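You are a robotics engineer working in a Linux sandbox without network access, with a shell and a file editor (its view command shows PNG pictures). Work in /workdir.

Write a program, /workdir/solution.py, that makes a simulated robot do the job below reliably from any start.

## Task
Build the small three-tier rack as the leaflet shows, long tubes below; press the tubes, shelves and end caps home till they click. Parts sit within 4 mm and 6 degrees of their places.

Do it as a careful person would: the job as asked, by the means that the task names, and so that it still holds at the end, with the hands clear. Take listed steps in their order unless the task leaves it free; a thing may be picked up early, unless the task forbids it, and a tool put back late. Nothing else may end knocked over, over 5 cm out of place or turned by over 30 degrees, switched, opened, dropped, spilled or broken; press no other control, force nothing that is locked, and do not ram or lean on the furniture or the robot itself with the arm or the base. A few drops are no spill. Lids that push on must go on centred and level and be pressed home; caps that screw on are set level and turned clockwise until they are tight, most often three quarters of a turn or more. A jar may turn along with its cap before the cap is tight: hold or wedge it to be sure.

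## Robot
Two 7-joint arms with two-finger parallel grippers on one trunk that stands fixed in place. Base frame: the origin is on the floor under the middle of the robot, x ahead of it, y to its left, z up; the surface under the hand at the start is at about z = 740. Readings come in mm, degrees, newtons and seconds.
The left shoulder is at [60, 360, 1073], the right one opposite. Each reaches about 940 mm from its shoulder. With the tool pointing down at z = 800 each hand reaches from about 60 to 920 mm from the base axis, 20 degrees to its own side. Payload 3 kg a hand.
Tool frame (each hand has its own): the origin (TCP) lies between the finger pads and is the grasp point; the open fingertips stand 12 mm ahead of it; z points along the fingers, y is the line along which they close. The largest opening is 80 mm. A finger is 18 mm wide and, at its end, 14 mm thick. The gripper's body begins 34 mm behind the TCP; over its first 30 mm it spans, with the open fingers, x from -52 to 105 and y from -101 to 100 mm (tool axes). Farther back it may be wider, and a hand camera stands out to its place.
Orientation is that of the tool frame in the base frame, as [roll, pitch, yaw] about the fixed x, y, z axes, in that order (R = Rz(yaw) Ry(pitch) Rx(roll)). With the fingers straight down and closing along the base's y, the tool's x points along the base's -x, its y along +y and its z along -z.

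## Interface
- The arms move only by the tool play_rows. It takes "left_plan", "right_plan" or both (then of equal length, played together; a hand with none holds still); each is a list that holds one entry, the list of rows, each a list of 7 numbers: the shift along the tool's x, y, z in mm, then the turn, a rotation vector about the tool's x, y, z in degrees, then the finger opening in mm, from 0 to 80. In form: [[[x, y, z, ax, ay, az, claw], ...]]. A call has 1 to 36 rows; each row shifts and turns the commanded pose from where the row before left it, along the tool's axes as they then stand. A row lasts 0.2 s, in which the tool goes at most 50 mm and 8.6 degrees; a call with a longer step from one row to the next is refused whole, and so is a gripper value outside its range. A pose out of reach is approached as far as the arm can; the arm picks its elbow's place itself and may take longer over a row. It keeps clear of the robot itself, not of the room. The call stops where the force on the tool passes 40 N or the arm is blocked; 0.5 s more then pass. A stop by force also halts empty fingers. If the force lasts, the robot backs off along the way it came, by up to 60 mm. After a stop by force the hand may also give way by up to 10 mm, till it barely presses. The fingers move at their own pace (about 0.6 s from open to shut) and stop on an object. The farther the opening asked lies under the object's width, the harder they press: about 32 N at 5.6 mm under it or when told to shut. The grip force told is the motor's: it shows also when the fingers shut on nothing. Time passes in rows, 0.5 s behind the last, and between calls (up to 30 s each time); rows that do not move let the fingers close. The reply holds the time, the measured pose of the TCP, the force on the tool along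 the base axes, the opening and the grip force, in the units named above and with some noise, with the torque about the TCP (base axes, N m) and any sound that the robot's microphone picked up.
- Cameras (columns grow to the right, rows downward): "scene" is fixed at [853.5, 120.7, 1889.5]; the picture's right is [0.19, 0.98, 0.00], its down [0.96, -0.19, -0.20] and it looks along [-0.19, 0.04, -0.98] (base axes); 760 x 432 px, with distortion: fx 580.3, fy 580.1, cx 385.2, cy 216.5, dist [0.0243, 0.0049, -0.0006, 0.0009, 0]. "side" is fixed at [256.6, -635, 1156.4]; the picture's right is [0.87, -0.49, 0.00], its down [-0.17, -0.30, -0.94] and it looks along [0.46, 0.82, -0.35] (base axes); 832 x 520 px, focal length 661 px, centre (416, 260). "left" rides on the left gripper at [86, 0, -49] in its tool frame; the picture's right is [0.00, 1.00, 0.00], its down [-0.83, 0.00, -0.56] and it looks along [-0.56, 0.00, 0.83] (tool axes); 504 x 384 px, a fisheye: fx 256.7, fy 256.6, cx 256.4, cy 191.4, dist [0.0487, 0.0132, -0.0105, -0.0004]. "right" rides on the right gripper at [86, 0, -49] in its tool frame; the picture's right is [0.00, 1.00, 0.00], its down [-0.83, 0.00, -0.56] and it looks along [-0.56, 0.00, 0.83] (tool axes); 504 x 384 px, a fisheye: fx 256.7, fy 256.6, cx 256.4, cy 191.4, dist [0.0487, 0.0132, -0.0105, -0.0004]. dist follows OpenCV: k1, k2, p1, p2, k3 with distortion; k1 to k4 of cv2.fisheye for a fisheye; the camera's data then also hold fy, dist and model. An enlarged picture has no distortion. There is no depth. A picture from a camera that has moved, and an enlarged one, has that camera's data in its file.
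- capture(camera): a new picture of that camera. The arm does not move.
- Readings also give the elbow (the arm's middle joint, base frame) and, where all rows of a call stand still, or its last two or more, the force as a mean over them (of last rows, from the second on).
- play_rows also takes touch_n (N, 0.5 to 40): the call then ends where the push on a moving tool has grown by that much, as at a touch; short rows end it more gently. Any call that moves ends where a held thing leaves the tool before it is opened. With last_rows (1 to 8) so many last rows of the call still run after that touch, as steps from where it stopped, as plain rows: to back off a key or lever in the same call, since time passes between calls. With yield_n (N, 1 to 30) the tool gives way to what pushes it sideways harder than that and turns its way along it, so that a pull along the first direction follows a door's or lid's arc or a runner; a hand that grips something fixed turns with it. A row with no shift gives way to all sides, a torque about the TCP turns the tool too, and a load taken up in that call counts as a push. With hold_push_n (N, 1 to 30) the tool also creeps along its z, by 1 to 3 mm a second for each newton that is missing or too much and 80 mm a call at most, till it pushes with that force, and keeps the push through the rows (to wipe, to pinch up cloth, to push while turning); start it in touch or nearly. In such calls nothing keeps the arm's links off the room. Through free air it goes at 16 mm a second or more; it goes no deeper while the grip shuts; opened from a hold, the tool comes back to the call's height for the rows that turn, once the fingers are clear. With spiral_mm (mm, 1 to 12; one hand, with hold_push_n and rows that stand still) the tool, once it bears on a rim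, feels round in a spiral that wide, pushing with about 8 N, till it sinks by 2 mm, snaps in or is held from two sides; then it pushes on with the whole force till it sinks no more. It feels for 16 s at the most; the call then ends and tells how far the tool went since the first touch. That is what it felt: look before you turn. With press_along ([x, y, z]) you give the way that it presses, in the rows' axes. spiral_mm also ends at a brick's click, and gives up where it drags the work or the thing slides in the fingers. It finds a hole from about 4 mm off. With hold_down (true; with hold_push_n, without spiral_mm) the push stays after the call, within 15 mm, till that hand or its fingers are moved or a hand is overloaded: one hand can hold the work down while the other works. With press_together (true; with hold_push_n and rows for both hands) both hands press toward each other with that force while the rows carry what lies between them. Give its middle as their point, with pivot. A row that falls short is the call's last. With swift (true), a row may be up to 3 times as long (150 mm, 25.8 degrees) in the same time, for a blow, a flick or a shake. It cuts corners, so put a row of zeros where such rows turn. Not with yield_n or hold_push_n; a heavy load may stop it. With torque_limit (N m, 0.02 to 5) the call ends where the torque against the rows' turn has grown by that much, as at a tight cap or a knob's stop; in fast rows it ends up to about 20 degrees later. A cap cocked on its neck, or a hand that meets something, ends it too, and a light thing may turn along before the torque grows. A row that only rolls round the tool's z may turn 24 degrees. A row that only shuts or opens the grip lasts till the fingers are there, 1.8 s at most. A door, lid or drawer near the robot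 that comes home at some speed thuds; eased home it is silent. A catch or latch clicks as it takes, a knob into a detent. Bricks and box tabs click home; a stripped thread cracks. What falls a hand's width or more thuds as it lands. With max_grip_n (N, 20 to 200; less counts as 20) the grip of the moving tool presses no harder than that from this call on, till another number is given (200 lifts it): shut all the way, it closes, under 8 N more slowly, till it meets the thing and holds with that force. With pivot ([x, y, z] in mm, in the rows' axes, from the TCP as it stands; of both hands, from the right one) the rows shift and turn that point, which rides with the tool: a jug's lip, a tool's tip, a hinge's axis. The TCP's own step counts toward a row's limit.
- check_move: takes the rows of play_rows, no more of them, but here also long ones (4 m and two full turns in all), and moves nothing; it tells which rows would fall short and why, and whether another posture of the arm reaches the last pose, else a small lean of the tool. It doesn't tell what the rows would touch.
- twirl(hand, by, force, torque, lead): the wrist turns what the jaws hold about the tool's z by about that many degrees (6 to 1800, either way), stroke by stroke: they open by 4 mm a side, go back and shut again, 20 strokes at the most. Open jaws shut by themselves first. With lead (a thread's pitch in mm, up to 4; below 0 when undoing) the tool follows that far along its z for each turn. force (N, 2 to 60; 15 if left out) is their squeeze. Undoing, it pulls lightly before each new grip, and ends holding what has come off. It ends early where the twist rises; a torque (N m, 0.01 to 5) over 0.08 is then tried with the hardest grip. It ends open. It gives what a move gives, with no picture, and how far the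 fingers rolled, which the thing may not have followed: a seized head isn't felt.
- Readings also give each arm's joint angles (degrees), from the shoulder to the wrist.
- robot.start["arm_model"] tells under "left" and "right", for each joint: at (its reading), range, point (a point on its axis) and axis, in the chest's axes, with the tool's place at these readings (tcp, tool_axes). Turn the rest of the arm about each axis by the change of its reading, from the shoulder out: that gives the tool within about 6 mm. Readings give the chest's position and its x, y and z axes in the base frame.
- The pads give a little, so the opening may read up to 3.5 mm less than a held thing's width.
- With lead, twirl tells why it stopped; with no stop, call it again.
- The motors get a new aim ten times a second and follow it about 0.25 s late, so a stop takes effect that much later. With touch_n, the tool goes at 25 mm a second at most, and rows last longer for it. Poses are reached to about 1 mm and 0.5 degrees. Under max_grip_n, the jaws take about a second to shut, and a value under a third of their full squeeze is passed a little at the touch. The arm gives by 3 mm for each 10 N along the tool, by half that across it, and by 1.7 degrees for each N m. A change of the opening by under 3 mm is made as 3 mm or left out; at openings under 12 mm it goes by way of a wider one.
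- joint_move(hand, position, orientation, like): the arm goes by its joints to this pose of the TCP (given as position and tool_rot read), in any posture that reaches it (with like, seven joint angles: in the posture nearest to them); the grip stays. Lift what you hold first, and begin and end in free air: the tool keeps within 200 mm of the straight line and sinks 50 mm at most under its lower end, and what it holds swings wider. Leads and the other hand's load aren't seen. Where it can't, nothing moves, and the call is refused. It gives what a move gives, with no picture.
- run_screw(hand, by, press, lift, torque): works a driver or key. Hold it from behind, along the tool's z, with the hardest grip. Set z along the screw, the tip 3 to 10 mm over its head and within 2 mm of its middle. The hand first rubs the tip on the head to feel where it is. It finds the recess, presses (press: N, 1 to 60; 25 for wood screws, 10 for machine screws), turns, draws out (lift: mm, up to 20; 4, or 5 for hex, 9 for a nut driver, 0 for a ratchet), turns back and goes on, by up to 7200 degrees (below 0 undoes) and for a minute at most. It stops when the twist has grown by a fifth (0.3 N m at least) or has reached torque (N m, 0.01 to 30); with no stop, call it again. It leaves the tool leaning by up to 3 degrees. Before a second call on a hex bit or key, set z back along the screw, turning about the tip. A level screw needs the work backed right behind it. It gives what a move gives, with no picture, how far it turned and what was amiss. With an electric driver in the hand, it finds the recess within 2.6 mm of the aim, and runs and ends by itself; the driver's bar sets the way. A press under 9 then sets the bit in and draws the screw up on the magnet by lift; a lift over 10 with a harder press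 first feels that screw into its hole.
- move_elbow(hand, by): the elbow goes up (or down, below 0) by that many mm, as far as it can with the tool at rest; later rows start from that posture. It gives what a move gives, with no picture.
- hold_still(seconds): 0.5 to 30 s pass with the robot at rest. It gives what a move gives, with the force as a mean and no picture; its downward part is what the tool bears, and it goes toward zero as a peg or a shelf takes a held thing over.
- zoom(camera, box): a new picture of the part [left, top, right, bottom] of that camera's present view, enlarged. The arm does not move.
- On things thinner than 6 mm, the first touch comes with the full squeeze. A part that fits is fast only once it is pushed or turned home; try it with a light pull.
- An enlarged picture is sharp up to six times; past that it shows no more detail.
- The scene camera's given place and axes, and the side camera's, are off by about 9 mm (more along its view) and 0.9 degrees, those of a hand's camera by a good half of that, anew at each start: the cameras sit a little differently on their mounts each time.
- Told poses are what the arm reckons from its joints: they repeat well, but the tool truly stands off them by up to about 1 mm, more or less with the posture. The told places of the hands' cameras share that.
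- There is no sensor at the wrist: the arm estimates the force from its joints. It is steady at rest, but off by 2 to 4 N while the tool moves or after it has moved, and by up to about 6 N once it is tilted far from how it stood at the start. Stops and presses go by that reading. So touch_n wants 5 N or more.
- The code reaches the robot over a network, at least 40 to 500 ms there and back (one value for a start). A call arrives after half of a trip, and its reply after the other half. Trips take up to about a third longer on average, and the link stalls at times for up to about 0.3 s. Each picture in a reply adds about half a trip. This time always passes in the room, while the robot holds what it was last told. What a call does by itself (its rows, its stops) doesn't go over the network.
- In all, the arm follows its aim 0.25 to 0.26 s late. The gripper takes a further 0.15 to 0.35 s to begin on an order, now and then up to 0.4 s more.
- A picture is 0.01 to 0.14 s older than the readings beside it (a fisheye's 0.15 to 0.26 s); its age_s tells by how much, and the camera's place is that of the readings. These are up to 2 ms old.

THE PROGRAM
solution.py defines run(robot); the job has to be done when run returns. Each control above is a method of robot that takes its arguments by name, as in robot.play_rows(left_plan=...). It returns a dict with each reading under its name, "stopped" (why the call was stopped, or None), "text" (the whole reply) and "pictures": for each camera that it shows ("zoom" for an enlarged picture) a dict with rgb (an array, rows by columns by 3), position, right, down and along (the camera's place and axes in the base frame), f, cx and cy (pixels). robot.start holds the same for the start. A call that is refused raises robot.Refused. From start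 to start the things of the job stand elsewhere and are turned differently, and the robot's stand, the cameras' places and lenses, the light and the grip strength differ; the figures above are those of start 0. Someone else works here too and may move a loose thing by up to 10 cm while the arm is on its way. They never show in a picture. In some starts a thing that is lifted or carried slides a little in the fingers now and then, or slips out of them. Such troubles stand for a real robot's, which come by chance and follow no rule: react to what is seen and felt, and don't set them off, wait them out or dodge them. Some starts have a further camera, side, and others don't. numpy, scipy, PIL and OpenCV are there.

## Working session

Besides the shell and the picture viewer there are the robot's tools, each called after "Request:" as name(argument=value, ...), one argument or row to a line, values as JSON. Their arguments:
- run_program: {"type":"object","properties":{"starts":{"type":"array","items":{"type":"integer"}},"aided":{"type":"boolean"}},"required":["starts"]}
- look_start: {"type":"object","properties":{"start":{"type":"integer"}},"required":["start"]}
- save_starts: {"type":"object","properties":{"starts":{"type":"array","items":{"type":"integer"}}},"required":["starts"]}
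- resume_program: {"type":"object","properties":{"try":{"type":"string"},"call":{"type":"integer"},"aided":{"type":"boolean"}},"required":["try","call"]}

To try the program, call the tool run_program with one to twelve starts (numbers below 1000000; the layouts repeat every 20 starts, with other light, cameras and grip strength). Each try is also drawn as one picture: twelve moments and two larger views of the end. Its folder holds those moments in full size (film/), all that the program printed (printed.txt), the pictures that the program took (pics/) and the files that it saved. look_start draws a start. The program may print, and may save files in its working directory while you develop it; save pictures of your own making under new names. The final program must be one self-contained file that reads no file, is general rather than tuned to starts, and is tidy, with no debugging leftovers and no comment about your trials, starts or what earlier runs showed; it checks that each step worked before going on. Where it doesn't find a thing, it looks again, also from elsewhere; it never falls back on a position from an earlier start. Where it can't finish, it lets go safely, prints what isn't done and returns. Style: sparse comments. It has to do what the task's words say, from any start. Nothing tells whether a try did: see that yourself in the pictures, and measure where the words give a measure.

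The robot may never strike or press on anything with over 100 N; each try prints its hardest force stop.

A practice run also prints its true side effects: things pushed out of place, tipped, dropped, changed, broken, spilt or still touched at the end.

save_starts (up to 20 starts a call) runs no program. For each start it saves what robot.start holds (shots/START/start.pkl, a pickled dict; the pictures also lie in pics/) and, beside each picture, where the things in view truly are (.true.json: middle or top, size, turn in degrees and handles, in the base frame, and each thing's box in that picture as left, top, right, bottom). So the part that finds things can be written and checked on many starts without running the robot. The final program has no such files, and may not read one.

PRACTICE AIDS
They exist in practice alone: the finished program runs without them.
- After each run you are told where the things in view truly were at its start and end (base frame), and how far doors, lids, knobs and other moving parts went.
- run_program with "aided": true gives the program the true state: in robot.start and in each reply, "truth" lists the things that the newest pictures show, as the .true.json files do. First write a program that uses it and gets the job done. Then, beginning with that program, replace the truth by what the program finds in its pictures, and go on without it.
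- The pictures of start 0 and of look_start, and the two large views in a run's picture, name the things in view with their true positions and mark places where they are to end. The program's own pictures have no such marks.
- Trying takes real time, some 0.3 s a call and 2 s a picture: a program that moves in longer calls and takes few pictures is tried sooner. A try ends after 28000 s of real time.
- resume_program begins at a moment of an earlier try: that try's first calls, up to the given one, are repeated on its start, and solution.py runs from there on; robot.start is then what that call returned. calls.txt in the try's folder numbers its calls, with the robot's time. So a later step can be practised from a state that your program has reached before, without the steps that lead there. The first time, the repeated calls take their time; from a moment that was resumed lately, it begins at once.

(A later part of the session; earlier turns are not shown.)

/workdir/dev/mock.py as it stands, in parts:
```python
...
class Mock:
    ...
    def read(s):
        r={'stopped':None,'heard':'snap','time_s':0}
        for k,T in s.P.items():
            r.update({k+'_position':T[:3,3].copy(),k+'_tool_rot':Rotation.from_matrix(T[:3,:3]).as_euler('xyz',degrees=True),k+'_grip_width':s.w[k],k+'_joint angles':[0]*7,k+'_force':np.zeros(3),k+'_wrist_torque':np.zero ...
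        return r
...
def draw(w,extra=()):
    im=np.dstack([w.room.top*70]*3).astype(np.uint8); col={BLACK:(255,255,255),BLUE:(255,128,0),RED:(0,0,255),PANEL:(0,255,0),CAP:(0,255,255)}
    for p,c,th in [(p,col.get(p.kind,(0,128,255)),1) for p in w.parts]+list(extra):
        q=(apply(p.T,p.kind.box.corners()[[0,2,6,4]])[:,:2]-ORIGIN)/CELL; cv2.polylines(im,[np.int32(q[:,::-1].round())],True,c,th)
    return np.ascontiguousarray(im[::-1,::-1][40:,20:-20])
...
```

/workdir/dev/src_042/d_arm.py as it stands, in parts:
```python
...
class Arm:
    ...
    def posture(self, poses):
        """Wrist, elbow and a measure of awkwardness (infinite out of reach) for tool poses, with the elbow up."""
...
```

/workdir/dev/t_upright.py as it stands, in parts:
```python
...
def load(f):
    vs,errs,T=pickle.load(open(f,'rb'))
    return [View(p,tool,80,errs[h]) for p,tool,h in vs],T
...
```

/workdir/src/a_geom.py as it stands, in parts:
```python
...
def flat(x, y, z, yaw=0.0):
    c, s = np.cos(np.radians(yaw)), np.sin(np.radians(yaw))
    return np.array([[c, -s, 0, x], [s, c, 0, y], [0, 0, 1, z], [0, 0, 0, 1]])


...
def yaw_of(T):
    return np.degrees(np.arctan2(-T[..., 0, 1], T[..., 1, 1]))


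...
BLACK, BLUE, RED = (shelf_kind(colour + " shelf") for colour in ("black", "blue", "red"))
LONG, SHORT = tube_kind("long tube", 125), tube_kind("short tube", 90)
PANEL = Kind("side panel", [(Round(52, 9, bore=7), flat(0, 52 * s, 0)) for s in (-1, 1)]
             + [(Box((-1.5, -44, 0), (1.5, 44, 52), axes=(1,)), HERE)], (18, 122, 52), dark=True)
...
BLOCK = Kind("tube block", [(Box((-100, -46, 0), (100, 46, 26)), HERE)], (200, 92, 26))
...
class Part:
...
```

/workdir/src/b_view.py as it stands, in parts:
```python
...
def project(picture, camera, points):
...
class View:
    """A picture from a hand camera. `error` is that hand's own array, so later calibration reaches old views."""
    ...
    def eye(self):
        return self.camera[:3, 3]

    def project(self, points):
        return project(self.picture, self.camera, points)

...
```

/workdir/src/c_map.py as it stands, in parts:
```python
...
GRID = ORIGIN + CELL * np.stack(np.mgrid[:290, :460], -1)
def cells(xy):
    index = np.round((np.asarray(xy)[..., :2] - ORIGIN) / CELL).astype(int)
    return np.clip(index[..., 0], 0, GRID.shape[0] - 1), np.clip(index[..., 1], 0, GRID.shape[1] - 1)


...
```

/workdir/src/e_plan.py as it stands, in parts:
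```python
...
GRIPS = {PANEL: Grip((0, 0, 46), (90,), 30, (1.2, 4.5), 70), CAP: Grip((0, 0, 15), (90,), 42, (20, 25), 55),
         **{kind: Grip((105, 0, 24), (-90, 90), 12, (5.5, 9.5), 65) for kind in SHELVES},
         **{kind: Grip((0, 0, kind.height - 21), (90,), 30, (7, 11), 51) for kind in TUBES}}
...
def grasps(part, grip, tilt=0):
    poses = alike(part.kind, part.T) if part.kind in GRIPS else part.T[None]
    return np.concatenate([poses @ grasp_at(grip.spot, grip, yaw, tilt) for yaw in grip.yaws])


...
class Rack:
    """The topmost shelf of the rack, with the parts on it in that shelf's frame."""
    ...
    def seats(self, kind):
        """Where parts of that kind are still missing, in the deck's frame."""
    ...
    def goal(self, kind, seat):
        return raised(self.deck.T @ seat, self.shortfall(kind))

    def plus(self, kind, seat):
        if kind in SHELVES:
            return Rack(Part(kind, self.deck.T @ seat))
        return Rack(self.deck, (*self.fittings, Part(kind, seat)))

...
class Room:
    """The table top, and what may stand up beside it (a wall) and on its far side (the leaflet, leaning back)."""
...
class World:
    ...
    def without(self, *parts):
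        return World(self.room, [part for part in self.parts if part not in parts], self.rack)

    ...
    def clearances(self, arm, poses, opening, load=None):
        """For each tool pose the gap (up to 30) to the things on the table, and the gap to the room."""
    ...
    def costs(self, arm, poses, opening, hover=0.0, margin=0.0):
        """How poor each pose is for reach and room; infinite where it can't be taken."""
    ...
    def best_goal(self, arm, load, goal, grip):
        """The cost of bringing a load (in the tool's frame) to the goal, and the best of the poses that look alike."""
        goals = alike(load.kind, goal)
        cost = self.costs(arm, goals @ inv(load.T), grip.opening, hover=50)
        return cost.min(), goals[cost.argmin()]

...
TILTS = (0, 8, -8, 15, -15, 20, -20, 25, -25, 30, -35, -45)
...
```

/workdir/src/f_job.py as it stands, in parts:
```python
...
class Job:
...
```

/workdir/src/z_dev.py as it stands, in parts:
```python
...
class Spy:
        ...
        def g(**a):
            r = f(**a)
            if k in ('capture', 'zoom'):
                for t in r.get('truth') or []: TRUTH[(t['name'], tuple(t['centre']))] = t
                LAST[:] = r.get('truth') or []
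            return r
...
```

```bash
cd /workdir; for s in 155 156 159; do echo == $s; grep -n "DROP\|tilted\|TROUBLE\|INSPECT.* 0\.[3-9]\|met some\|PICK\|WORLD" runs/044_start$s/log.txt | cut -c1-150; done
```

```text
== 155
23:[41|73] WORLD o001 [('red s', 422, 459), ('blue ', 718, 461), ('tube ', 658, -202), ('black', 521, 174), ('side ', 328, -157), ('side ', 402, -24),
64:[115|148] WORLD o010 [('red s', 427, 460), ('blue ', 723, 463), ('tube ', 660, -203), ('black', 525, 175), ('side ', 448, -145), ('side ', 330, -15
68:[115|169] PICK side panel right [ 448.1 -144.8] 1.16 24.17 0.0  ASIDE
77:[175|215] PICK side panel left [407.7  -20.45] 2.39 35.91 0.0  ASIDE
87:[215|255] PICK side panel left [511.48 -24.9 ] 2.55 -95.72 0.0  ASIDE
97:[249|287] PICK black shelf left [525.25 175.47] 0.05 10.2 0.0  ASIDE
106:[278|318] PICK end cap right [661.56 -30.3 ] 1.57 -40.0 0.0  ASIDE
114:[314|358] PICK end cap left [645.57 170.9 ] 2.45 0.0 0.0  ASIDE
122:[347|398] PICK long tube right [ 708.78 -144.19] 0.73 28.73 0.0  
137:[386|435] PICK long tube right [ 691.37 -188.92] 1.97 28.73 0.0  
151:[419|469] PICK long tube right [ 673.96 -233.65] 0.3 28.73 0.0  
155:[440|489] DROP long tube deck [498.36  30.83 764.  ]
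156:[441|491] tilted
157:[447|495] TROUBLE the long tube left the fingers
189:[523|586] INSPECT long tube 0.33 [362.3   57.23] 90 43.83 T[ 1.7 -1.2  0. ] tilt 90/90.0 dyaw -89
222:[605|658] WORLD o043 [('red s', 427, 461), ('blue ', 722, 463), ('tube ', 660, -203), ('side ', 330, -155), ('end c', 394, 268), ('end c', 394, 12
264:[692|750] INSPECT long tube 0.12 [494.67  36.17] 0 0.0 T[-9.7 96.8  0.5] tilt 0/0.0 dyaw 74
265:[692|750] WORLD o047 [('red s', 427, 461), ('blue ', 722, 463), ('tube ', 662, -201), ('side ', 330, -155), ('end c', 394, 268), ('end c', 394, 12
303:[735|815] WORLD o049 [('red s', 427, 461), ('blue ', 722, 463), ('tube ', 662, -201), ('side ', 330, -155), ('end c', 394, 268), ('end c', 394, 12
304:[735|815] PICK long tube right [362.3   57.23] 0.58 43.83 0.0  
327:[821|898] PICK long tube right [ 656.54 -278.38] 0.0 8.73 0.0  
344:[860|940] PICK side panel left [580.09 506.32] 2.95 90.07 0.0  
360:[902|988] PICK side panel right [ 330.07 -155.46] 4.85 89.55 0.0  
365:[931|1017] DROP side panel deck [526.64  48.67 764.  ]
366:[937|1021] TROUBLE the side panel left the fingers
423:[1071|1180] INSPECT side panel 0.41 [525.39  48.44] 0 -0.31 T[0.6 0.6 0. ] tilt 0/0.0 dyaw 0
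428:[1083|1195] WORLD o072 [('red s', 427, 460), ('blue ', 723, 463), ('tube ', 660, -203), ('end c', 394, 268), ('end c', 394, 129), ('short', 629, -
473:[1218|1407] INSPECT side panel 0.41 [479.7   34.73] 90 165.3 T[46.3 14.3 17. ] tilt 0/90.0 dyaw 15
474:[1218|1407] WORLD o078 [('red s', 427, 460), ('blue ', 723, 463), ('tube ', 662, -203), ('end c', 394, 268), ('end c', 394, 129), ('short', 629, -
512:[1263|1495] WORLD o080 [('red s', 427, 461), ('blue ', 723, 463), ('tube ', 662, -203), ('end c', 394, 268), ('end c', 394, 129), ('short', 629, -
513:[1263|1495] PICK side panel left [525.39  48.44] 2.95 -90.31 0.0  ASIDE
522:[1339|1580] PICK side panel right [ 453.92 -285.49] 2.72 -15.19 0.0  
537:[1377|1639] PICK blue shelf left [722.78 462.97] 2.71 179.13 0.0  
540:[1389|1651] TROUBLE the blue shelf isn't where it was
559:[1440|1710] WORLD o089 [('red s', 427, 460), ('blue ', 805, 453), ('tube ', 660, -203), ('end c', 394, 268), ('end c', 394, 129), ('short', 629, -
576:[1440|1710] PICK rack left [507.96  16.56] 0.02 -14.69 0.0  ASIDE
601:[1528|1811] WORLD o092 [('red s', 427, 460), ('blue ', 805, 453), ('tube ', 661, -204), ('end c', 394, 268), ('end c', 394, 129), ('short', 629, -
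618:[1528|1812] PICK rack left [491.33 -18.32] 0.03 -44.64 0.0  ASIDE
642:[1621|1908] WORLD o095 [('red s', 427, 460), ('blue ', 805, 453), ('tube ', 661, -203), ('end c', 394, 268), ('end c', 394, 129), ('short', 629, -
643:[1621|1908] TROUBLE no blue shelf that can be placed
662:[1684|1967] WORLD o097 [('red s', 427, 460), ('blue ', 805, 453), ('tube ', 660, -204), ('end c', 394, 268), ('end c', 394, 129), ('short', 629, -
663:[1684|1967] TROUBLE no blue shelf that can be placed
681:[1742|2030] WORLD o099 [('red s', 427, 460), ('blue ', 804, 453), ('tube ', 660, -204), ('end c', 394, 268), ('end c', 394, 129), ('short', 629, -
682:[1742|2030] TROUBLE no blue shelf that can be placed
701:[1805|2093] WORLD o101 [('red s', 427, 461), ('blue ', 805, 452), ('tube ', 660, -204), ('end c', 394, 268), ('end c', 394, 129), ('short', 629, -
702:[1805|2093] TROUBLE no blue shelf that can be placed
721:[1869|2147] WORLD o103 [('red s', 427, 461), ('blue ', 805, 453), ('tube ', 660, -204), ('end c', 394, 268), ('end c', 394, 129), ('short', 629, -
722:[1869|2147] TROUBLE no blue shelf that can be placed
== 156
23:[30|67] WORLD o001 [('red s', 455, 427), ('blue ', 627, 421), ('tube ', 647, -208), ('black', 659, 100), ('side ', 814, -277), ('side ', 524, 68), 
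69:[98|142] WORLD o010 [('red s', 462, 430), ('blue ', 634, 424), ('tube ', 645, -207), ('black', 665, 104), ('side ', 815, -279), ('side ', 510, -328
73:[98|164] PICK side panel right [513.49 -69.44] 2.81 32.06 0.0  ASIDE
81:[151|205] PICK side panel left [531.03  70.5 ] 2.9 -29.75 0.0  ASIDE
91:[184|242] PICK end cap left [471.54  -0.47] 4.75 -40.0 0.0  ASIDE
101:[211|268] PICK black shelf left [665.36 103.9 ] 0.04 -0.34 0.0  ASIDE
109:[233|289] PICK long tube right [ 667.73 -134.97] 0.52 50.74 0.0  
113:[254|307] DROP long tube deck [479.71  -6.   764.  ]
114:[255|309] tilted
115:[259|312] TROUBLE the long tube left the fingers
167:[345|412] INSPECT long tube 0.4 [460.03 -57.54] 90 57.89 T[-2.   1.5  5. ] tilt 86/90.0 dyaw -89
168:[345|412] WORLD o025 [('red s', 461, 429), ('blue ', 634, 424), ('tube ', 645, -207), ('side ', 815, -279), ('side ', 510, -328), ('end c', 407, 1
210:[423|507] INSPECT long tube 0.33 [469.55 -42.88] 90 57.25 T[-11.6 -13.1   5. ] tilt 86/90.0 dyaw -88
211:[423|507] WORLD o029 [('red s', 461, 429), ('blue ', 634, 424), ('tube ', 645, -206), ('side ', 815, -279), ('side ', 510, -328), ('end c', 407, 1
253:[496|612] WORLD o033 [('red s', 461, 429), ('blue ', 634, 424), ('tube ', 645, -206), ('side ', 815, -279), ('side ', 510, -328), ('end c', 407, 1
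254:[496|612] PICK long tube left [460.03 -57.54] 8.94 -122.11 15.0  
400:[660|823] TROUBLE the long tube won't go onto its seat
584:[797|1031] TROUBLE the rack isn't where it was
675:[905|1200] TROUBLE the long tube won't go onto its seat
679:[914|1215] TROUBLE the long tube had to be put back
735:[1013|1368] INSPECT long tube 0.43 [532.78  55.46] 90 136.57 -
736:[1013|1369] WORLD o159 [('red s', 461, 430), ('blue ', 634, 424), ('tube ', 645, -207), ('side ', 815, -279), ('side ', 510, -328), ('end c', 407,
777:[1076|1461] INSPECT long tube 0.36 [404.68 -25.34] 90 38.05 T[-5.7 -0.7  7. ] tilt 97/90.0 dyaw 89
783:[1091|1478] WORLD o165 [('red s', 461, 430), ('blue ', 634, 424), ('tube ', 645, -206), ('side ', 815, -279), ('side ', 510, -328), ('end c', 407,
827:[1158|1575] WORLD o169 [('red s', 461, 430), ('blue ', 634, 424), ('tube ', 645, -206), ('side ', 815, -279), ('side ', 510, -328), ('end c', 407,
828:[1158|1575] PICK long tube right [404.68 -25.34] 6.86 38.05 15.0  
833:[1170|1591] met something 0 3.88
835:[1173|1594] met something 1.5 3.78
837:[1175|1599] met something -1.5 4.08
838:[1175|1599] TROUBLE the fingers met something over the long tube
876:[1238|1675] INSPECT long tube 0.11 [ 668.72 -134.3 ] 0 90.59 T[  0.3 -46.7  -0.5] tilt 0/0.0 dyaw 0
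881:[1248|1685] INSPECT long tube 0.45 [400.81 -28.19] 90 36.62 T[-1.8  2.2  7. ] tilt 97/90.0 dyaw -90
895:[1269|1710] INSPECT long tube 0.39 [532.77  55.87] 90 136.59 -
896:[1269|1710] WORLD o178 [('red s', 461, 430), ('blue ', 634, 424), ('tube ', 645, -207), ('side ', 815, -279), ('side ', 510, -328), ('end c', 407,
940:[1342|1786] WORLD o182 [('red s', 461, 430), ('blue ', 634, 424), ('tube ', 645, -206), ('side ', 815, -279), ('side ', 510, -328), ('end c', 407,
983:[1380|1864] WORLD o184 [('red s', 461, 430), ('blue ', 634, 424), ('tube ', 645, -206), ('side ', 815, -279), ('side ', 510, -328), ('end c', 407,
984:[1380|1864] PICK long tube right [400.81 -28.19] 9.85 -143.38 15.0  
997:[1477|1949] INSPECT long tube 0.03 [397.3  -27.83] 90 -144.46 T[ 1.7  0.8 31. ] tilt 97/90.0 dyaw -89
998:[1477|1949] TROUBLE the long tube isn't where it was set down
1037:[1551|2028] INSPECT long tube 0.09 [ 668.33 -134.36] 0 90.57 T[  0.7 -46.6  -0.5] tilt 0/0.0 dyaw 0
1050:[1568|2049] INSPECT long tube 0.45 [400.62 -28.91] 90 37.13 T[-1.6  1.9  7. ] tilt 97/90.0 dyaw 90
1056:[1583|2061] WORLD o195 [('red s', 462, 430), ('blue ', 633, 424), ('tube ', 645, -207), ('side ', 815, -279), ('side ', 510, -328), ('end c', 407
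1099:[1659|2140] INSPECT long tube 0.35 [411.39 -21.54] 90 37.31 T[-12.4  -5.5   7. ] tilt 97/90.0 dyaw 90
1100:[1659|2140] WORLD o199 [('red s', 462, 430), ('blue ', 633, 424), ('tube ', 645, -206), ('side ', 815, -279), ('side ', 510, -328), ('end c', 407
1140:[1692|2205] WORLD o201 [('red s', 462, 430), ('blue ', 633, 424), ('tube ', 645, -206), ('side ', 815, -279), ('side ', 510, -328), ('end c', 407
1141:[1692|2205] PICK long tube right [400.62 -28.91] 9.84 -142.87 15.0  
1153:[1792|2264] TROUBLE the long tube isn't where it was set down
== 159
24:[29|75] WORLD o001 [('red s', 603, 438), ('blue ', 777, 466), ('tube ', 793, -155), ('black', 706, 190), ('side ', 630, -271), ('side ', 708, 54), 
64:[99|207] WORLD o010 [('red s', 612, 437), ('blue ', 785, 464), ('tube ', 791, -159), ('black', 714, 187), ('side ', 628, -275), ('side ', 709, 53),
68:[99|236] PICK side panel right [ 543.8 -149.2] 2.83 -21.38 0.0  ASIDE
77:[153|298] PICK side panel left [583.84 -64.13] 3.29 -29.43 0.0  ASIDE
87:[186|335] PICK end cap left [517.82  37.17] 1.53 -40.0 0.0  ASIDE
95:[212|362] PICK black shelf left [714.36 186.87] 1.19 -95.57 0.0  ASIDE
103:[237|391] PICK end cap right [706.3   -1.28] 6.84 80.0 0.0  ASIDE
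113:[270|427] PICK end cap left [530.16 160.02] 2.56 -90.0 0.0  ASIDE
121:[298|455] PICK long tube right [ 801.09 -233.91] 0.83 39.04 0.0  
136:[331|490] PICK long tube right [ 810.22 -186.79] 2.32 29.04 8.0  
151:[360|518] PICK long tube right [ 819.34 -139.66] 1.75 29.04 8.0  
156:[376|534] TROUBLE the long tube left the fingers
209:[476|650] INSPECT long tube 0.31 [590.85 -46.02] 90 91.65 -
214:[490|662] WORLD o041 [('red s', 612, 437), ('blue ', 785, 464), ('tube ', 791, -159), ('side ', 628, -275), ('side ', 709, 53), ('end c', 525, 231
256:[564|745] INSPECT long tube 0.27 [493.31  95.18] 0 -0.0 T[-3.3 10.8  0.5] tilt 0/0.0 dyaw -80
260:[573|752] INSPECT long tube 0.21 [514.79 108.07] 0 0.0 T[-24.8  -2.1   0.5] tilt 0/0.0 dyaw -80
264:[582|759] INSPECT long tube 0.21 [532.42  96.99] 0 0.0 T[-42.4   9.    0.5] tilt 0/0.0 dyaw -80
265:[582|759] WORLD o049 [('red s', 612, 437), ('blue ', 785, 464), ('tube ', 791, -158), ('side ', 628, -275), ('side ', 709, 53), ('end c', 525, 231
308:[643|844] WORLD o053 [('red s', 612, 437), ('blue ', 785, 464), ('tube ', 791, -158), ('side ', 628, -275), ('side ', 709, 53), ('end c', 525, 231
309:[643|844] PICK long tube right [828.47 -92.54] 2.39 19.04 15.0  
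323:[680|879] TROUBLE no long tube that can be placed
384:[795|993] INSPECT long tube 0.53 [589.55 -47.89] 90 89.99 T[  5.4 -57.1  58. ] tilt 0/90.0 dyaw -10
385:[795|993] WORLD o070 [('red s', 612, 436), ('blue ', 785, 464), ('tube ', 791, -160), ('side ', 628, -275), ('side ', 709, 53), ('end c', 525, 231
386:[795|993] TROUBLE no place for the rack
436:[895|1101] INSPECT long tube 0.5 [589.4  -49.53] 90 89.74 T[  5.6 -55.5  58. ] tilt 0/90.0 dyaw -10
446:[895|1109] WORLD o084 [('red s', 612, 436), ('blue ', 785, 463), ('tube ', 791, -160), ('side ', 628, -275), ('side ', 709, 53), ('end c', 525, 23
492:[989|1207] INSPECT long tube 0.24 [492.09  85.86] 0 0.0 T[-1.1 20.1  0.5] tilt 0/0.0 dyaw -80
496:[998|1215] INSPECT long tube 0.23 [511.81  95.68] 0 0.0 T[-20.8  10.3   0.5] tilt 0/0.0 dyaw -80
497:[998|1215] WORLD o092 [('red s', 612, 436), ('blue ', 785, 464), ('tube ', 791, -159), ('side ', 628, -275), ('side ', 709, 53), ('end c', 525, 23
534:[1029|1275] WORLD o094 [('red s', 612, 436), ('blue ', 785, 464), ('tube ', 791, -159), ('side ', 628, -275), ('side ', 709, 53), ('end c', 525, 2
535:[1029|1275] TROUBLE no place for the rack
587:[1156|1412] INSPECT long tube 0.51 [589.71 -48.5 ] 90 89.74 T[  5.3 -56.5  58. ] tilt 0/90.0 dyaw -10
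597:[1156|1420] WORLD o108 [('red s', 612, 437), ('blue ', 785, 464), ('tube ', 791, -160), ('side ', 628, -275), ('side ', 709, 53), ('end c', 525, 2
638:[1230|1547] INSPECT long tube 0.39 [518.24  78.34] 90 73.33 T[ 5.8 18.7  7. ] tilt 83/90.0 dyaw 83
642:[1239|1560] INSPECT long tube 0.23 [516.06 103.88] 0 -0.0 T[-25.1   2.1   0.5] tilt 0/0.0 dyaw -80
646:[1248|1572] INSPECT long tube 0.26 [489.31  87.88] 0 0.0 T[ 1.7 18.1  0.5] tilt 0/0.0 dyaw -80
647:[1248|1572] WORLD o116 [('red s', 612, 437), ('blue ', 785, 464), ('tube ', 791, -159), ('side ', 628, -275), ('side ', 709, 53), ('end c', 525, 2
685:[1282|1648] WORLD o118 [('red s', 612, 437), ('blue ', 785, 464), ('tube ', 791, -159), ('side ', 628, -275), ('side ', 709, 53), ('end c', 525, 2
686:[1282|1648] TROUBLE no place for the rack
745:[1437|1832] INSPECT long tube 0.53 [589.34 -48.35] 90 89.74 T[  5.7 -56.7  58. ] tilt 0/90.0 dyaw -10
746:[1437|1832] WORLD o134 [('red s', 612, 437), ('blue ', 785, 464), ('tube ', 791, -159), ('side ', 628, -275), ('side ', 709, 53), ('end c', 525, 2
747:[1437|1833] TROUBLE no place for the rack
```

```bash
cd /workdir && sed -n 163,168p runs/044_start156/log.txt | cut -c1-150; sed -n 254,300p runs/044_start156/log.txt | cut -c1-200; grep -n -B2 "INSPECT long tube 0.39 .518\|INSPECT long tube 0.53 .589.55" runs/044_start159/log.txt | cut -c1-120; grep -n -B2 "INSPECT long tube 0.45 .400.81" runs/044_start156/log.txt | cut -c1-120; sed -n 151,157p runs/044_start159/log.txt | cut -c1-200
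```

```text
[325|399] close right 2.26
[342|411]    straight right [ 17.6  10.4  20.  135.7  -6.3  34.8 -35.1] 1.0 [ 0.43  0.11  0.2  -0.   -0.    0.3 ]
[345|412]    pic o023_inspect
[345|412]    pic o024_inspect
[345|412] INSPECT long tube 0.4 [460.03 -57.54] 90 57.89 T[-2.   1.5  5. ] tilt 86/90.0 dyaw -89
[345|412] WORLD o025 [('red s', 461, 429), ('blue ', 634, 424), ('tube ', 645, -207), ('side ', 815, -279), ('side ', 510, -328), ('end c', 407, 112),
[496|612] PICK long tube left [460.03 -57.54] 8.94 -122.11 15.0  
[502|617]    pic o034_pick
[502|617] seen long tube 0.45 [ 426.33 -102.98  769.  ] 56.44 [-0.48  7.49  0.  ] T[-2.9 -5.1  5. ] tilt 86/90.0 dyaw -87
[507|621] gripped 8.7 -0.22
[522|637]    .. right [ 520.5  -30.7 1219.4] [-0.5  -0.92 -1.    0.1   0.   -0.  ] [-1.7 -0.6  0.2] 36.0   [31.0, -10.8, -5.0, 118.5, 46.5, 59.1, 5.6]
[523|639]    .. right [ 520.5  -31.1 1219.7] [ 0.   -0.07 -0.49 -0.1   0.07 -0.07] [-2.2  2.   1.3] 9.3   [31.0, -10.8, -5.1, 118.6, 46.7, 59.1, 5.4]
[523|639] handover 9.3 [-2.2  2.   1.3] [-0.5  -0.99 -1.49  0.    0.07 -0.07] [-0.46 -0.3   0.39  0.16 -0.1  -0.36] [28.4, -8.3, -0.2, 119.8, 31.2, 57.4, -75.9] [31.0, -10.8, -5.1, 118.6, 46.7, 59.1, 
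[541|662] held long tube 0.43 [-0.32 -1.61  0.12  0.19 -1.61  0.  ]
[541|662]    pic o035_held
[541|662]    true T[ 1.5  0.9 -5.6] tilt 0/1.9 dyaw -57
[541|663]    pic o036_rack
[541|663] rack 0.82 [491.04  -0.9  740.09] 44.69 [ 2.16 -1.92  0.09]
[541|663] align [ 1.44 -3.53 50.92 -1.88  0.19  0.14]
[543|666] held long tube 0.34 [-0.24 -0.51 -0.    0.77 -0.3  -0.  ]
[543|666]    pic o037_held
[543|666]    true T[ 0.9  0.4 -5.3] tilt 2/1.5 dyaw -57
[543|666]    pic o038_rack
[543|666] rack 0.85 [491.25  -1.05 740.05] 44.71 [ 0.21 -0.15  0.05]
[543|666] align [-0.64  2.8  52.24  1.23  0.87  0.03]
[545|669] held long tube 0.46 [-0.58 -0.64 -0.23  0.77 -0.94  0.  ]
[545|669]    pic o039_held
[545|669]    true T[ 1.5 -0.1 -5.9] tilt 2/0.3 dyaw -57
[545|669]    pic o040_rack
[545|669] rack 0.85 [491.18  -0.98 740.04] 44.72 [-0.07  0.06  0.04]
[545|669] align [-0.36 -0.93 50.63 -0.21 -0.23  0.1 ]
[550|674] short 1.53 [-1.7 -2.3 -1.7] [ 0.17 -0.13  0.25]
[552|677]    .. right [380.6 -39.2 864.9] [-0.27  0.32 -5.6   0.1  -0.    0.  ] [-3.6 -3.7  6.8] 9.3   
[552|677] press False False [-3.6 -3.7  6.8]
[556|682] held long tube 0.4 [-0.22 -1.84 -0.03  0.12 -0.34 -0.  ]
[556|682]    pic o041_held
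[556|682]    true T[ 1.3  0.9 -5.9] tilt 2/0.8 dyaw -57
[556|683]    pic o042_rack
[556|683] rack 0.85 [488.87  -2.33 740.03] 45.16 [-2.31 -1.35  0.03]
[556|683] align [ 0.57 -1.48 51.53  0.49 -0.58 -0.34]
[561|688] short 0.93 [-0.9 -2.6 -1. ] [ 0.32 -0.04  0.23]
[564|691]    .. right [378.2 -39.9 864.8] [ 0.1   0.35 -5.9  -0.1  -0.    0.  ] [-3.1 -3.6  9.4] 9.3   
[564|691] press False False [-3.1 -3.6  9.4]
[568|698] held long tube 0.34 [-0.06 -0.25  0.    0.78 -0.23 -0.  ]
[568|698]    pic o043_held
[568|698]    true T[ 0.5  0.  -5.5] tilt 1/1.1 dyaw -56
[568|698]    pic o044_rack
[568|698] rack 0.83 [485.56  -3.91 740.07] 45.43 [-3.31 -1.58  0.07]
[568|698] align [-0.53 -2.76 51.01  0.1   1.08 -0.09]
[573|704]    .. right [374.  -42.1 877.6] [-0.83 -0.61 -6.61  0.   -0.   -0.  ] [-2.7 -1.4 -0.4] 9.3 stopped in row 19 (right hand): the force on the tool changed by as much as was asked; the {'stoppe
[573|704] short 6.61 [-2.7 -1.4 -0.4] [ 0.07 -0.25  0.16]
[576|707]    .. right [374.1 -41.9 877.4] [ -0.12   0.   -12.8   -0.1   -0.    -0.  ] [-1.8 -2.   1.1] 9.3 stopped in row 8 (right hand): the force on the tool changed by as much as was asked; the  {'
[576|707] press False True [-1.8 -2.   1.1]
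382-[795|993]    pic o068_inspect
383-[795|993]    pic o069_inspect
384:[795|993] INSPECT long tube 0.53 [589.55 -47.89] 90 89.99 T[  5.4 -57.1  58. ] tilt 0/90.0 dyaw -10
--
636-[1230|1547]    pic o110_inspect
637-[1230|1547]    pic o111_inspect
638:[1230|1547] INSPECT long tube 0.39 [518.24  78.34] 90 73.33 T[ 5.8 18.7  7. ] tilt 83/90.0 dyaw 83
879-[1248|1685]    pic o174_inspect
880-[1248|1685]    pic o175_inspect
881:[1248|1685] INSPECT long tube 0.45 [400.81 -28.19] 90 36.62 T[-1.8  2.2  7. ] tilt 97/90.0 dyaw -90
[360|518] PICK long tube right [ 819.34 -139.66] 1.75 29.04 8.0  
[364|521]    pic o029_pick
[364|521] seen long tube 0.59 [ 820.86 -138.75  745.03] 79.04 [1.52 0.92 0.  ] T[ 0.1 -0.3 -0.5] tilt 0/0.0 dyaw -0
[369|525] gripped 9.2 -2.63
[376|534]    .. right [546.1  33.4 901.7] [-1.09  0.33 -8.45 -0.39 -0.    0.1 ] [-1.  -1.8 -1.8] 0.0 stopped in row 1 (right hand): the held thing left the tool; the commanded pose is now the {'stoppe
[376|534] TROUBLE the long tube left the fingers
[382|540]    straight right [ 24.  -17.6 -23.3 129.7  -6.3  78.5   4.3] -0.1 [ 0.16 -0.2   0.24  0.2   0.1   0.  ]
```

```bash
cd /workdir && cat dev/tile.py; python3 dev/tile.py v/t.png 4 400 runs/044_start156/o02[34]_inspect.jpg runs/044_start156/o17[45]_inspect.jpg runs/044_start159/o06[89]_inspect.jpg runs/044_start159/o11[01]_inspect.jpg runs/044_start156/o034_pick.jpg runs/044_start156/o035_held.jpg runs/044_start156/o039_held.jpg runs/044_start156/o041_held.jpg
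```

```text
import cv2,sys,numpy as np
# tile.py out cols width files...
out,cols,w=sys.argv[1],int(sys.argv[2]),int(sys.argv[3]); ims=[]
for f in sys.argv[4:]:
    im=cv2.imread(f); im=cv2.resize(im,(w,int(im.shape[0]*w/im.shape[1])),interpolation=cv2.INTER_AREA if im.shape[1]>w else cv2.INTER_CUBIC)
    cv2.putText(im,f.split('/')[-1][:-4],(4,16),0,0.5,(0,255,255),1); ims.append(im)
h=max(i.shape[0] for i in ims); ims=[np.pad(i,((0,h-i.shape[0]),(0,0),(0,0))) for i in ims]
while len(ims)%cols: ims.append(np.zeros_like(ims[0]))
cv2.imwrite(out,np.vstack([np.hstack(ims[i:i+cols]) for i in range(0,len(ims),cols)]))
```

View /workdir/v/t.png

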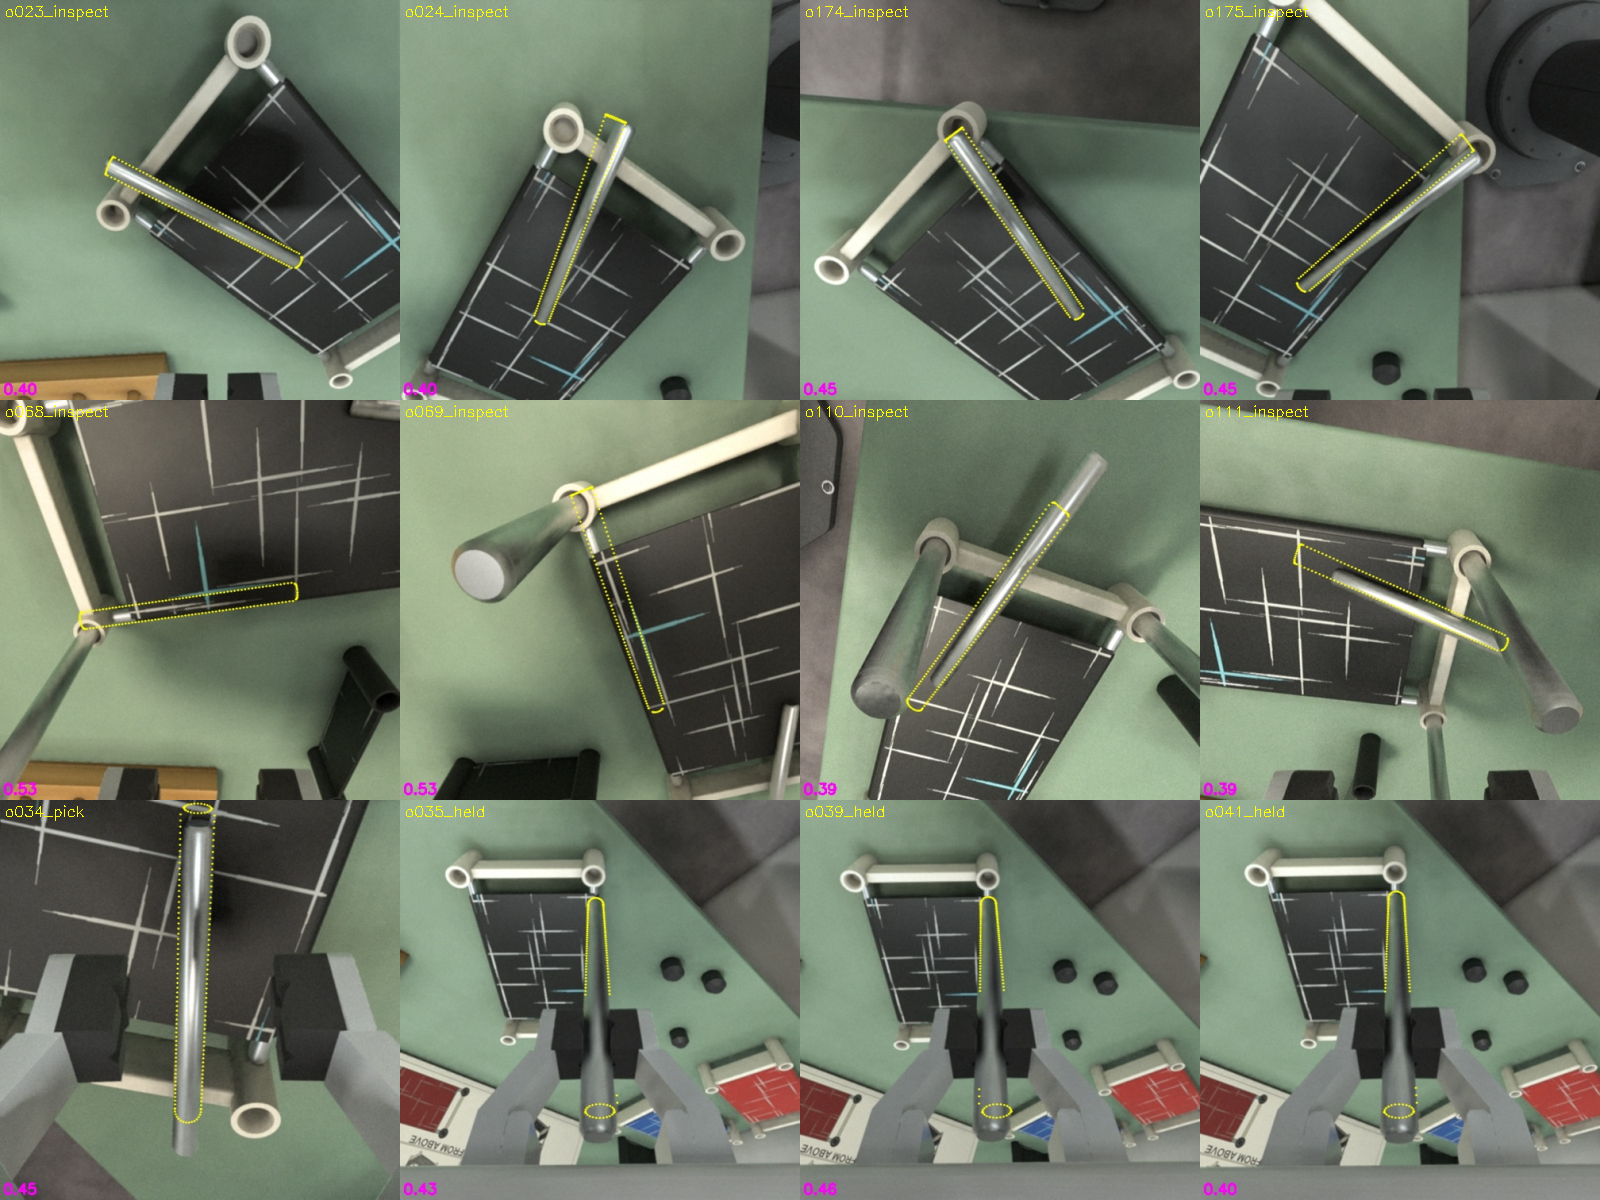

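```bash
cd /workdir && sed -n '559p;642p' runs/044_start155/log.txt; sed -n 560,576p runs/044_start155/log.txt | cut -c1-120; cat > dev/t_blue.py <<'E'
import sys; sys.argv=sys.argv[:1]
src=open('/workdir/dev/mock.py').read().split("if __name__")[0]; exec(src)
top,parts,T=pickle.load(open('/workdir/runs/044_start155/world.pkl','rb'))
room=Room(top,(-540,540)); job=Job(Mock())
rack=Rack(Part(BLACK,flat(490,-17,740,45)))
for k in [LONG]*4+[PANEL]*2: rack=rack.plus(k,rack.seats(k)[0])
blue=Part(BLUE,flat(805,453,740,95))
parts=[Part(RED,flat(427,460,740,-92)),blue,Part(BLOCK,flat(660,-203,740,69)),Part(PANEL,flat(580,542,740,0)),Part(PANEL,flat(581,362,740,45))]
w=World(room,parts,rack); o=w.without(blue); arm=job.arms[0]; g=GRIPS[BLUE]
for tilt in TILTS:
    G=grasps(blue,g,tilt); gaps,walls=o.clearances(arm,G,g.opening)
    print(tilt,yaw_of(G).round(),o.costs(arm,G,g.opening,g.hover),arm.posture(G)[2],gaps,walls,[round(o.best_goal(arm,Part(BLUE,inv(t)@blue.T),rack.goal(BLUE,rack.seats(BLUE)[0]),g)[0],1) for t in G])
cv2.imwrite('/workdir/v/t.png',cv2.resize(draw(w,[(rack.deck,(255,0,255),1)]),None,fx=2,fy=2))
E
OMP_NUM_THREADS=1 python3 dev/t_blue.py
```

```text
[1440|1710] WORLD o089 [('red s', 427, 460), ('blue ', 805, 453), ('tube ', 660, -203), ('end c', 394, 268), ('end c', 394, 129), ('short', 629, -216), ('short', 647, -172), ('short', 664, -127), ('short', 612, -261), ('side ', 580, 362), ('end c', 778, -286), ('end c', 508, 254), ('side ', 580, 542)]
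[1621|1908] WORLD o095 [('red s', 427, 460), ('blue ', 805, 453), ('tube ', 661, -203), ('end c', 394, 268), ('end c', 394, 129), ('short', 629, -216), ('short', 647, -172), ('short', 664, -127), ('short', 612, -261), ('side ', 580, 362), ('end c', 778, -286), ('end c', 508, 254), ('side ', 580, 542)]
[1440|1710] site [490. -16.] 45.0 3.2 12 0
[1440|1710] site [526.   2.] 60.0 3.81 12 0
[1440|1710] site [508. -52.] 60.0 4.54 12 0
[1440|1710] site [472.  20.] 30.0 5.02 12 0
[1440|1710] site [ 418. -124.] 90.0 5.15 12 0
[1440|1710] site [544. -34.] 60.0 5.45 12 0
[1440|1710] site [508.  38.] 45.0 5.53 12 0
[1440|1710] site [472. -70.] 60.0 5.67 12 0
[1440|1710] site [490. -16.] 75.0 5.0 12 0
[1440|1710] site [526.   2.] 30.0 5.03 12 0
[1440|1710] site [ 400. -160.] 90.0 5.75 12 0
[1440|1710] site [ 454. -106.] 60.0 5.79 12 0
[1440|1710] site [400. -88.] 90.0 6.13 12 0
[1440|1710] site [454. -34.] 45.0 6.19 12 0
[1440|1710] site [508.  38.] 75.0 5.64 12 0
[1440|1710] site [472.  20.] 60.0 5.79 12 0
[1440|1710] PICK rack left [507.96  16.56] 0.02 -14.69 0.0  ASIDE
0 [   5. -175. -175.    5.] [inf inf inf inf] [0.93 2.89  inf 0.39] [30. 30. 30. 30.] [-21.35 -46.13 -21.35 -46.13] [np.float64(0.0), np.float64(0.0), np.float64(1.0), np.float64(1.0)]
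8 [   5. -175. -175.    5.] [inf inf inf inf] [0.19 6.03  inf 0.11] [30. 30. 30. 30.] [-20.91 -48.   -22.84 -44.39] [np.float64(0.3), np.float64(0.3), np.float64(1.1), np.float64(1.1)]
-8 [   5. -175. -175.    5.] [inf inf inf inf] [ inf 2.62  inf 3.53] [30. 30. 30. 30.] [-22.84 -44.39 -20.91 -48.  ] [np.float64(0.2), np.float64(0.2), np.float64(1.1), np.float64(1.1)]
15 [   5. -175. -175.    5.] [inf inf inf inf] [0.46  inf  inf 0.28] [29.15 29.15 29.15 29.15] [-20.48 -48.   -24.06 -39.54] [np.float64(0.8), np.float64(0.8), np.float64(1.4), np.float64(1.4)]
-15 [   5. -175. -175.    5.] [inf inf inf inf] [ inf 2.78  inf  inf] [30. 30. 30. 30.] [-24.06 -39.54 -20.48 -48.  ] [np.float64(0.3), np.float64(0.3), np.float64(1.1), np.float64(1.1)]
20 [   5. -175. -175.    5.] [inf inf inf inf] [0.81  inf  inf 0.51] [19.35 19.35 19.35 19.35] [-20.15 -48.   -24.89 -37.15] [np.float64(1.7), np.float64(1.7), np.float64(1.9), np.float64(1.9)]
-20 [   5. -175. -175.    5.] [inf inf inf inf] [ inf 3.01  inf  inf] [30. 30. 30. 30.] [-24.89 -37.15 -20.15 -48.  ] [np.float64(0.4), np.float64(0.4), np.float64(1.2), np.float64(1.2)]
25 [   5. -175. -175.    5.] [inf inf inf inf] [1.59  inf  inf 1.08] [9.59 9.59 9.59 9.59] [-19.8  -48.   -25.66 -32.36] [np.float64(2.9), np.float64(2.9), np.float64(2.4), np.float64(2.4)]
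-25 [   5. -175. -175.    5.] [inf inf inf inf] [ inf 3.58  inf  inf] [30. 30. 30. 30.] [-25.66 -32.36 -19.8  -48.  ] [np.float64(0.5), np.float64(0.5), np.float64(1.2), np.float64(1.2)]
30 [   5. -175. -175.    5.] [inf inf inf inf] [2.46  inf  inf 1.44] [-0.06 -0.06 -0.06 -0.06] [-19.45 -48.   -26.38 -29.36] [np.float64(3.7), np.float64(3.7), np.float64(2.7), np.float64(2.7)]
-35 [   5. -175. -175.    5.] [inf inf inf inf] [inf 4.2 inf inf] [27.43 26.22 27.43 27.43] [-27.03 -23.97 -19.08 -48.  ] [np.float64(0.6), np.float64(0.6), np.float64(1.3), np.float64(1.3)]
-45 [   5. -175. -175.    5.] [inf inf inf inf] [ inf 3.52  inf  inf] [15.51 -8.6  -6.64 15.51] [-28.13 -15.59 -18.34 -48.  ] [np.float64(2.5), np.float64(2.5), np.float64(2.9), np.float64(2.9)]
```

View /workdir/runs/044_start155/film.png

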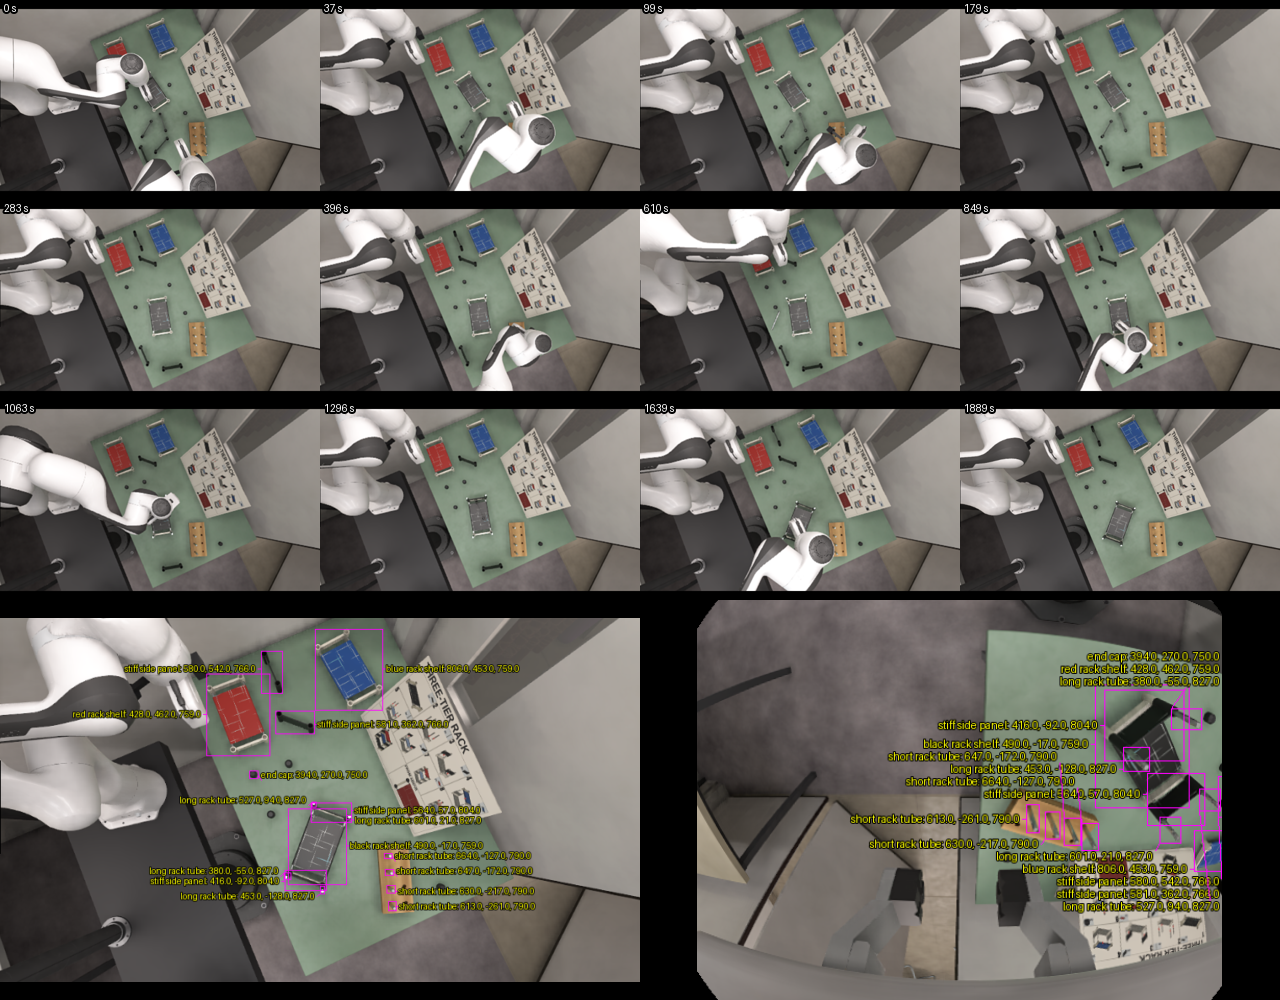

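```bash
cd /workdir && cat >> dev/t_blue.py <<'E'
print(room.sides)
for y in (200,300,350,400,450,500,560): 
    j=cells([0,y])[1]; print(y,GRID[:,j,0][room.top[:,j]].max(), end=' | ')
vs,errs,T=pickle.load(open('/workdir/runs/044_start155/survey099.pkl','rb')) if os.path.exists('/workdir/runs/044_start155/survey099.pkl') else pickle.load(open(sorted(glob.glob('/workdir/runs/044_start155/survey*.pkl'))[-1],'rb'))
V=[View(p,tool,80,errs[h]) for p,tool,h in vs]
V=[v for v in V if v.eye[1]>0][:4]
ims=[]
for v in V:
    im=cv2.resize(np.ascontiguousarray(v.picture['rgb'][:,:,::-1]),None,fx=1.5,fy=1.5)
    for x in (800,850,900,950):
        for u in v.project([[x,y,740] for y in range(0,620,10)]): cv2.circle(im,(int(u[0]*1.5),int(u[1]*1.5)),1,(0,255,255),-1)
    ims.append(im)
cv2.imwrite('/workdir/v/t2.png',np.vstack([np.hstack(ims[:2]),np.hstack(ims[2:4])]))
E
OMP_NUM_THREADS=1 python3 dev/t_blue.py | tail -2
```

```text
(-540, np.float64(641.0))
200 781.0 | 300 985.0 | 350 991.0 | 400 991.0 | 450 991.0 | 500 994.0 | 560 991.0 | 
```

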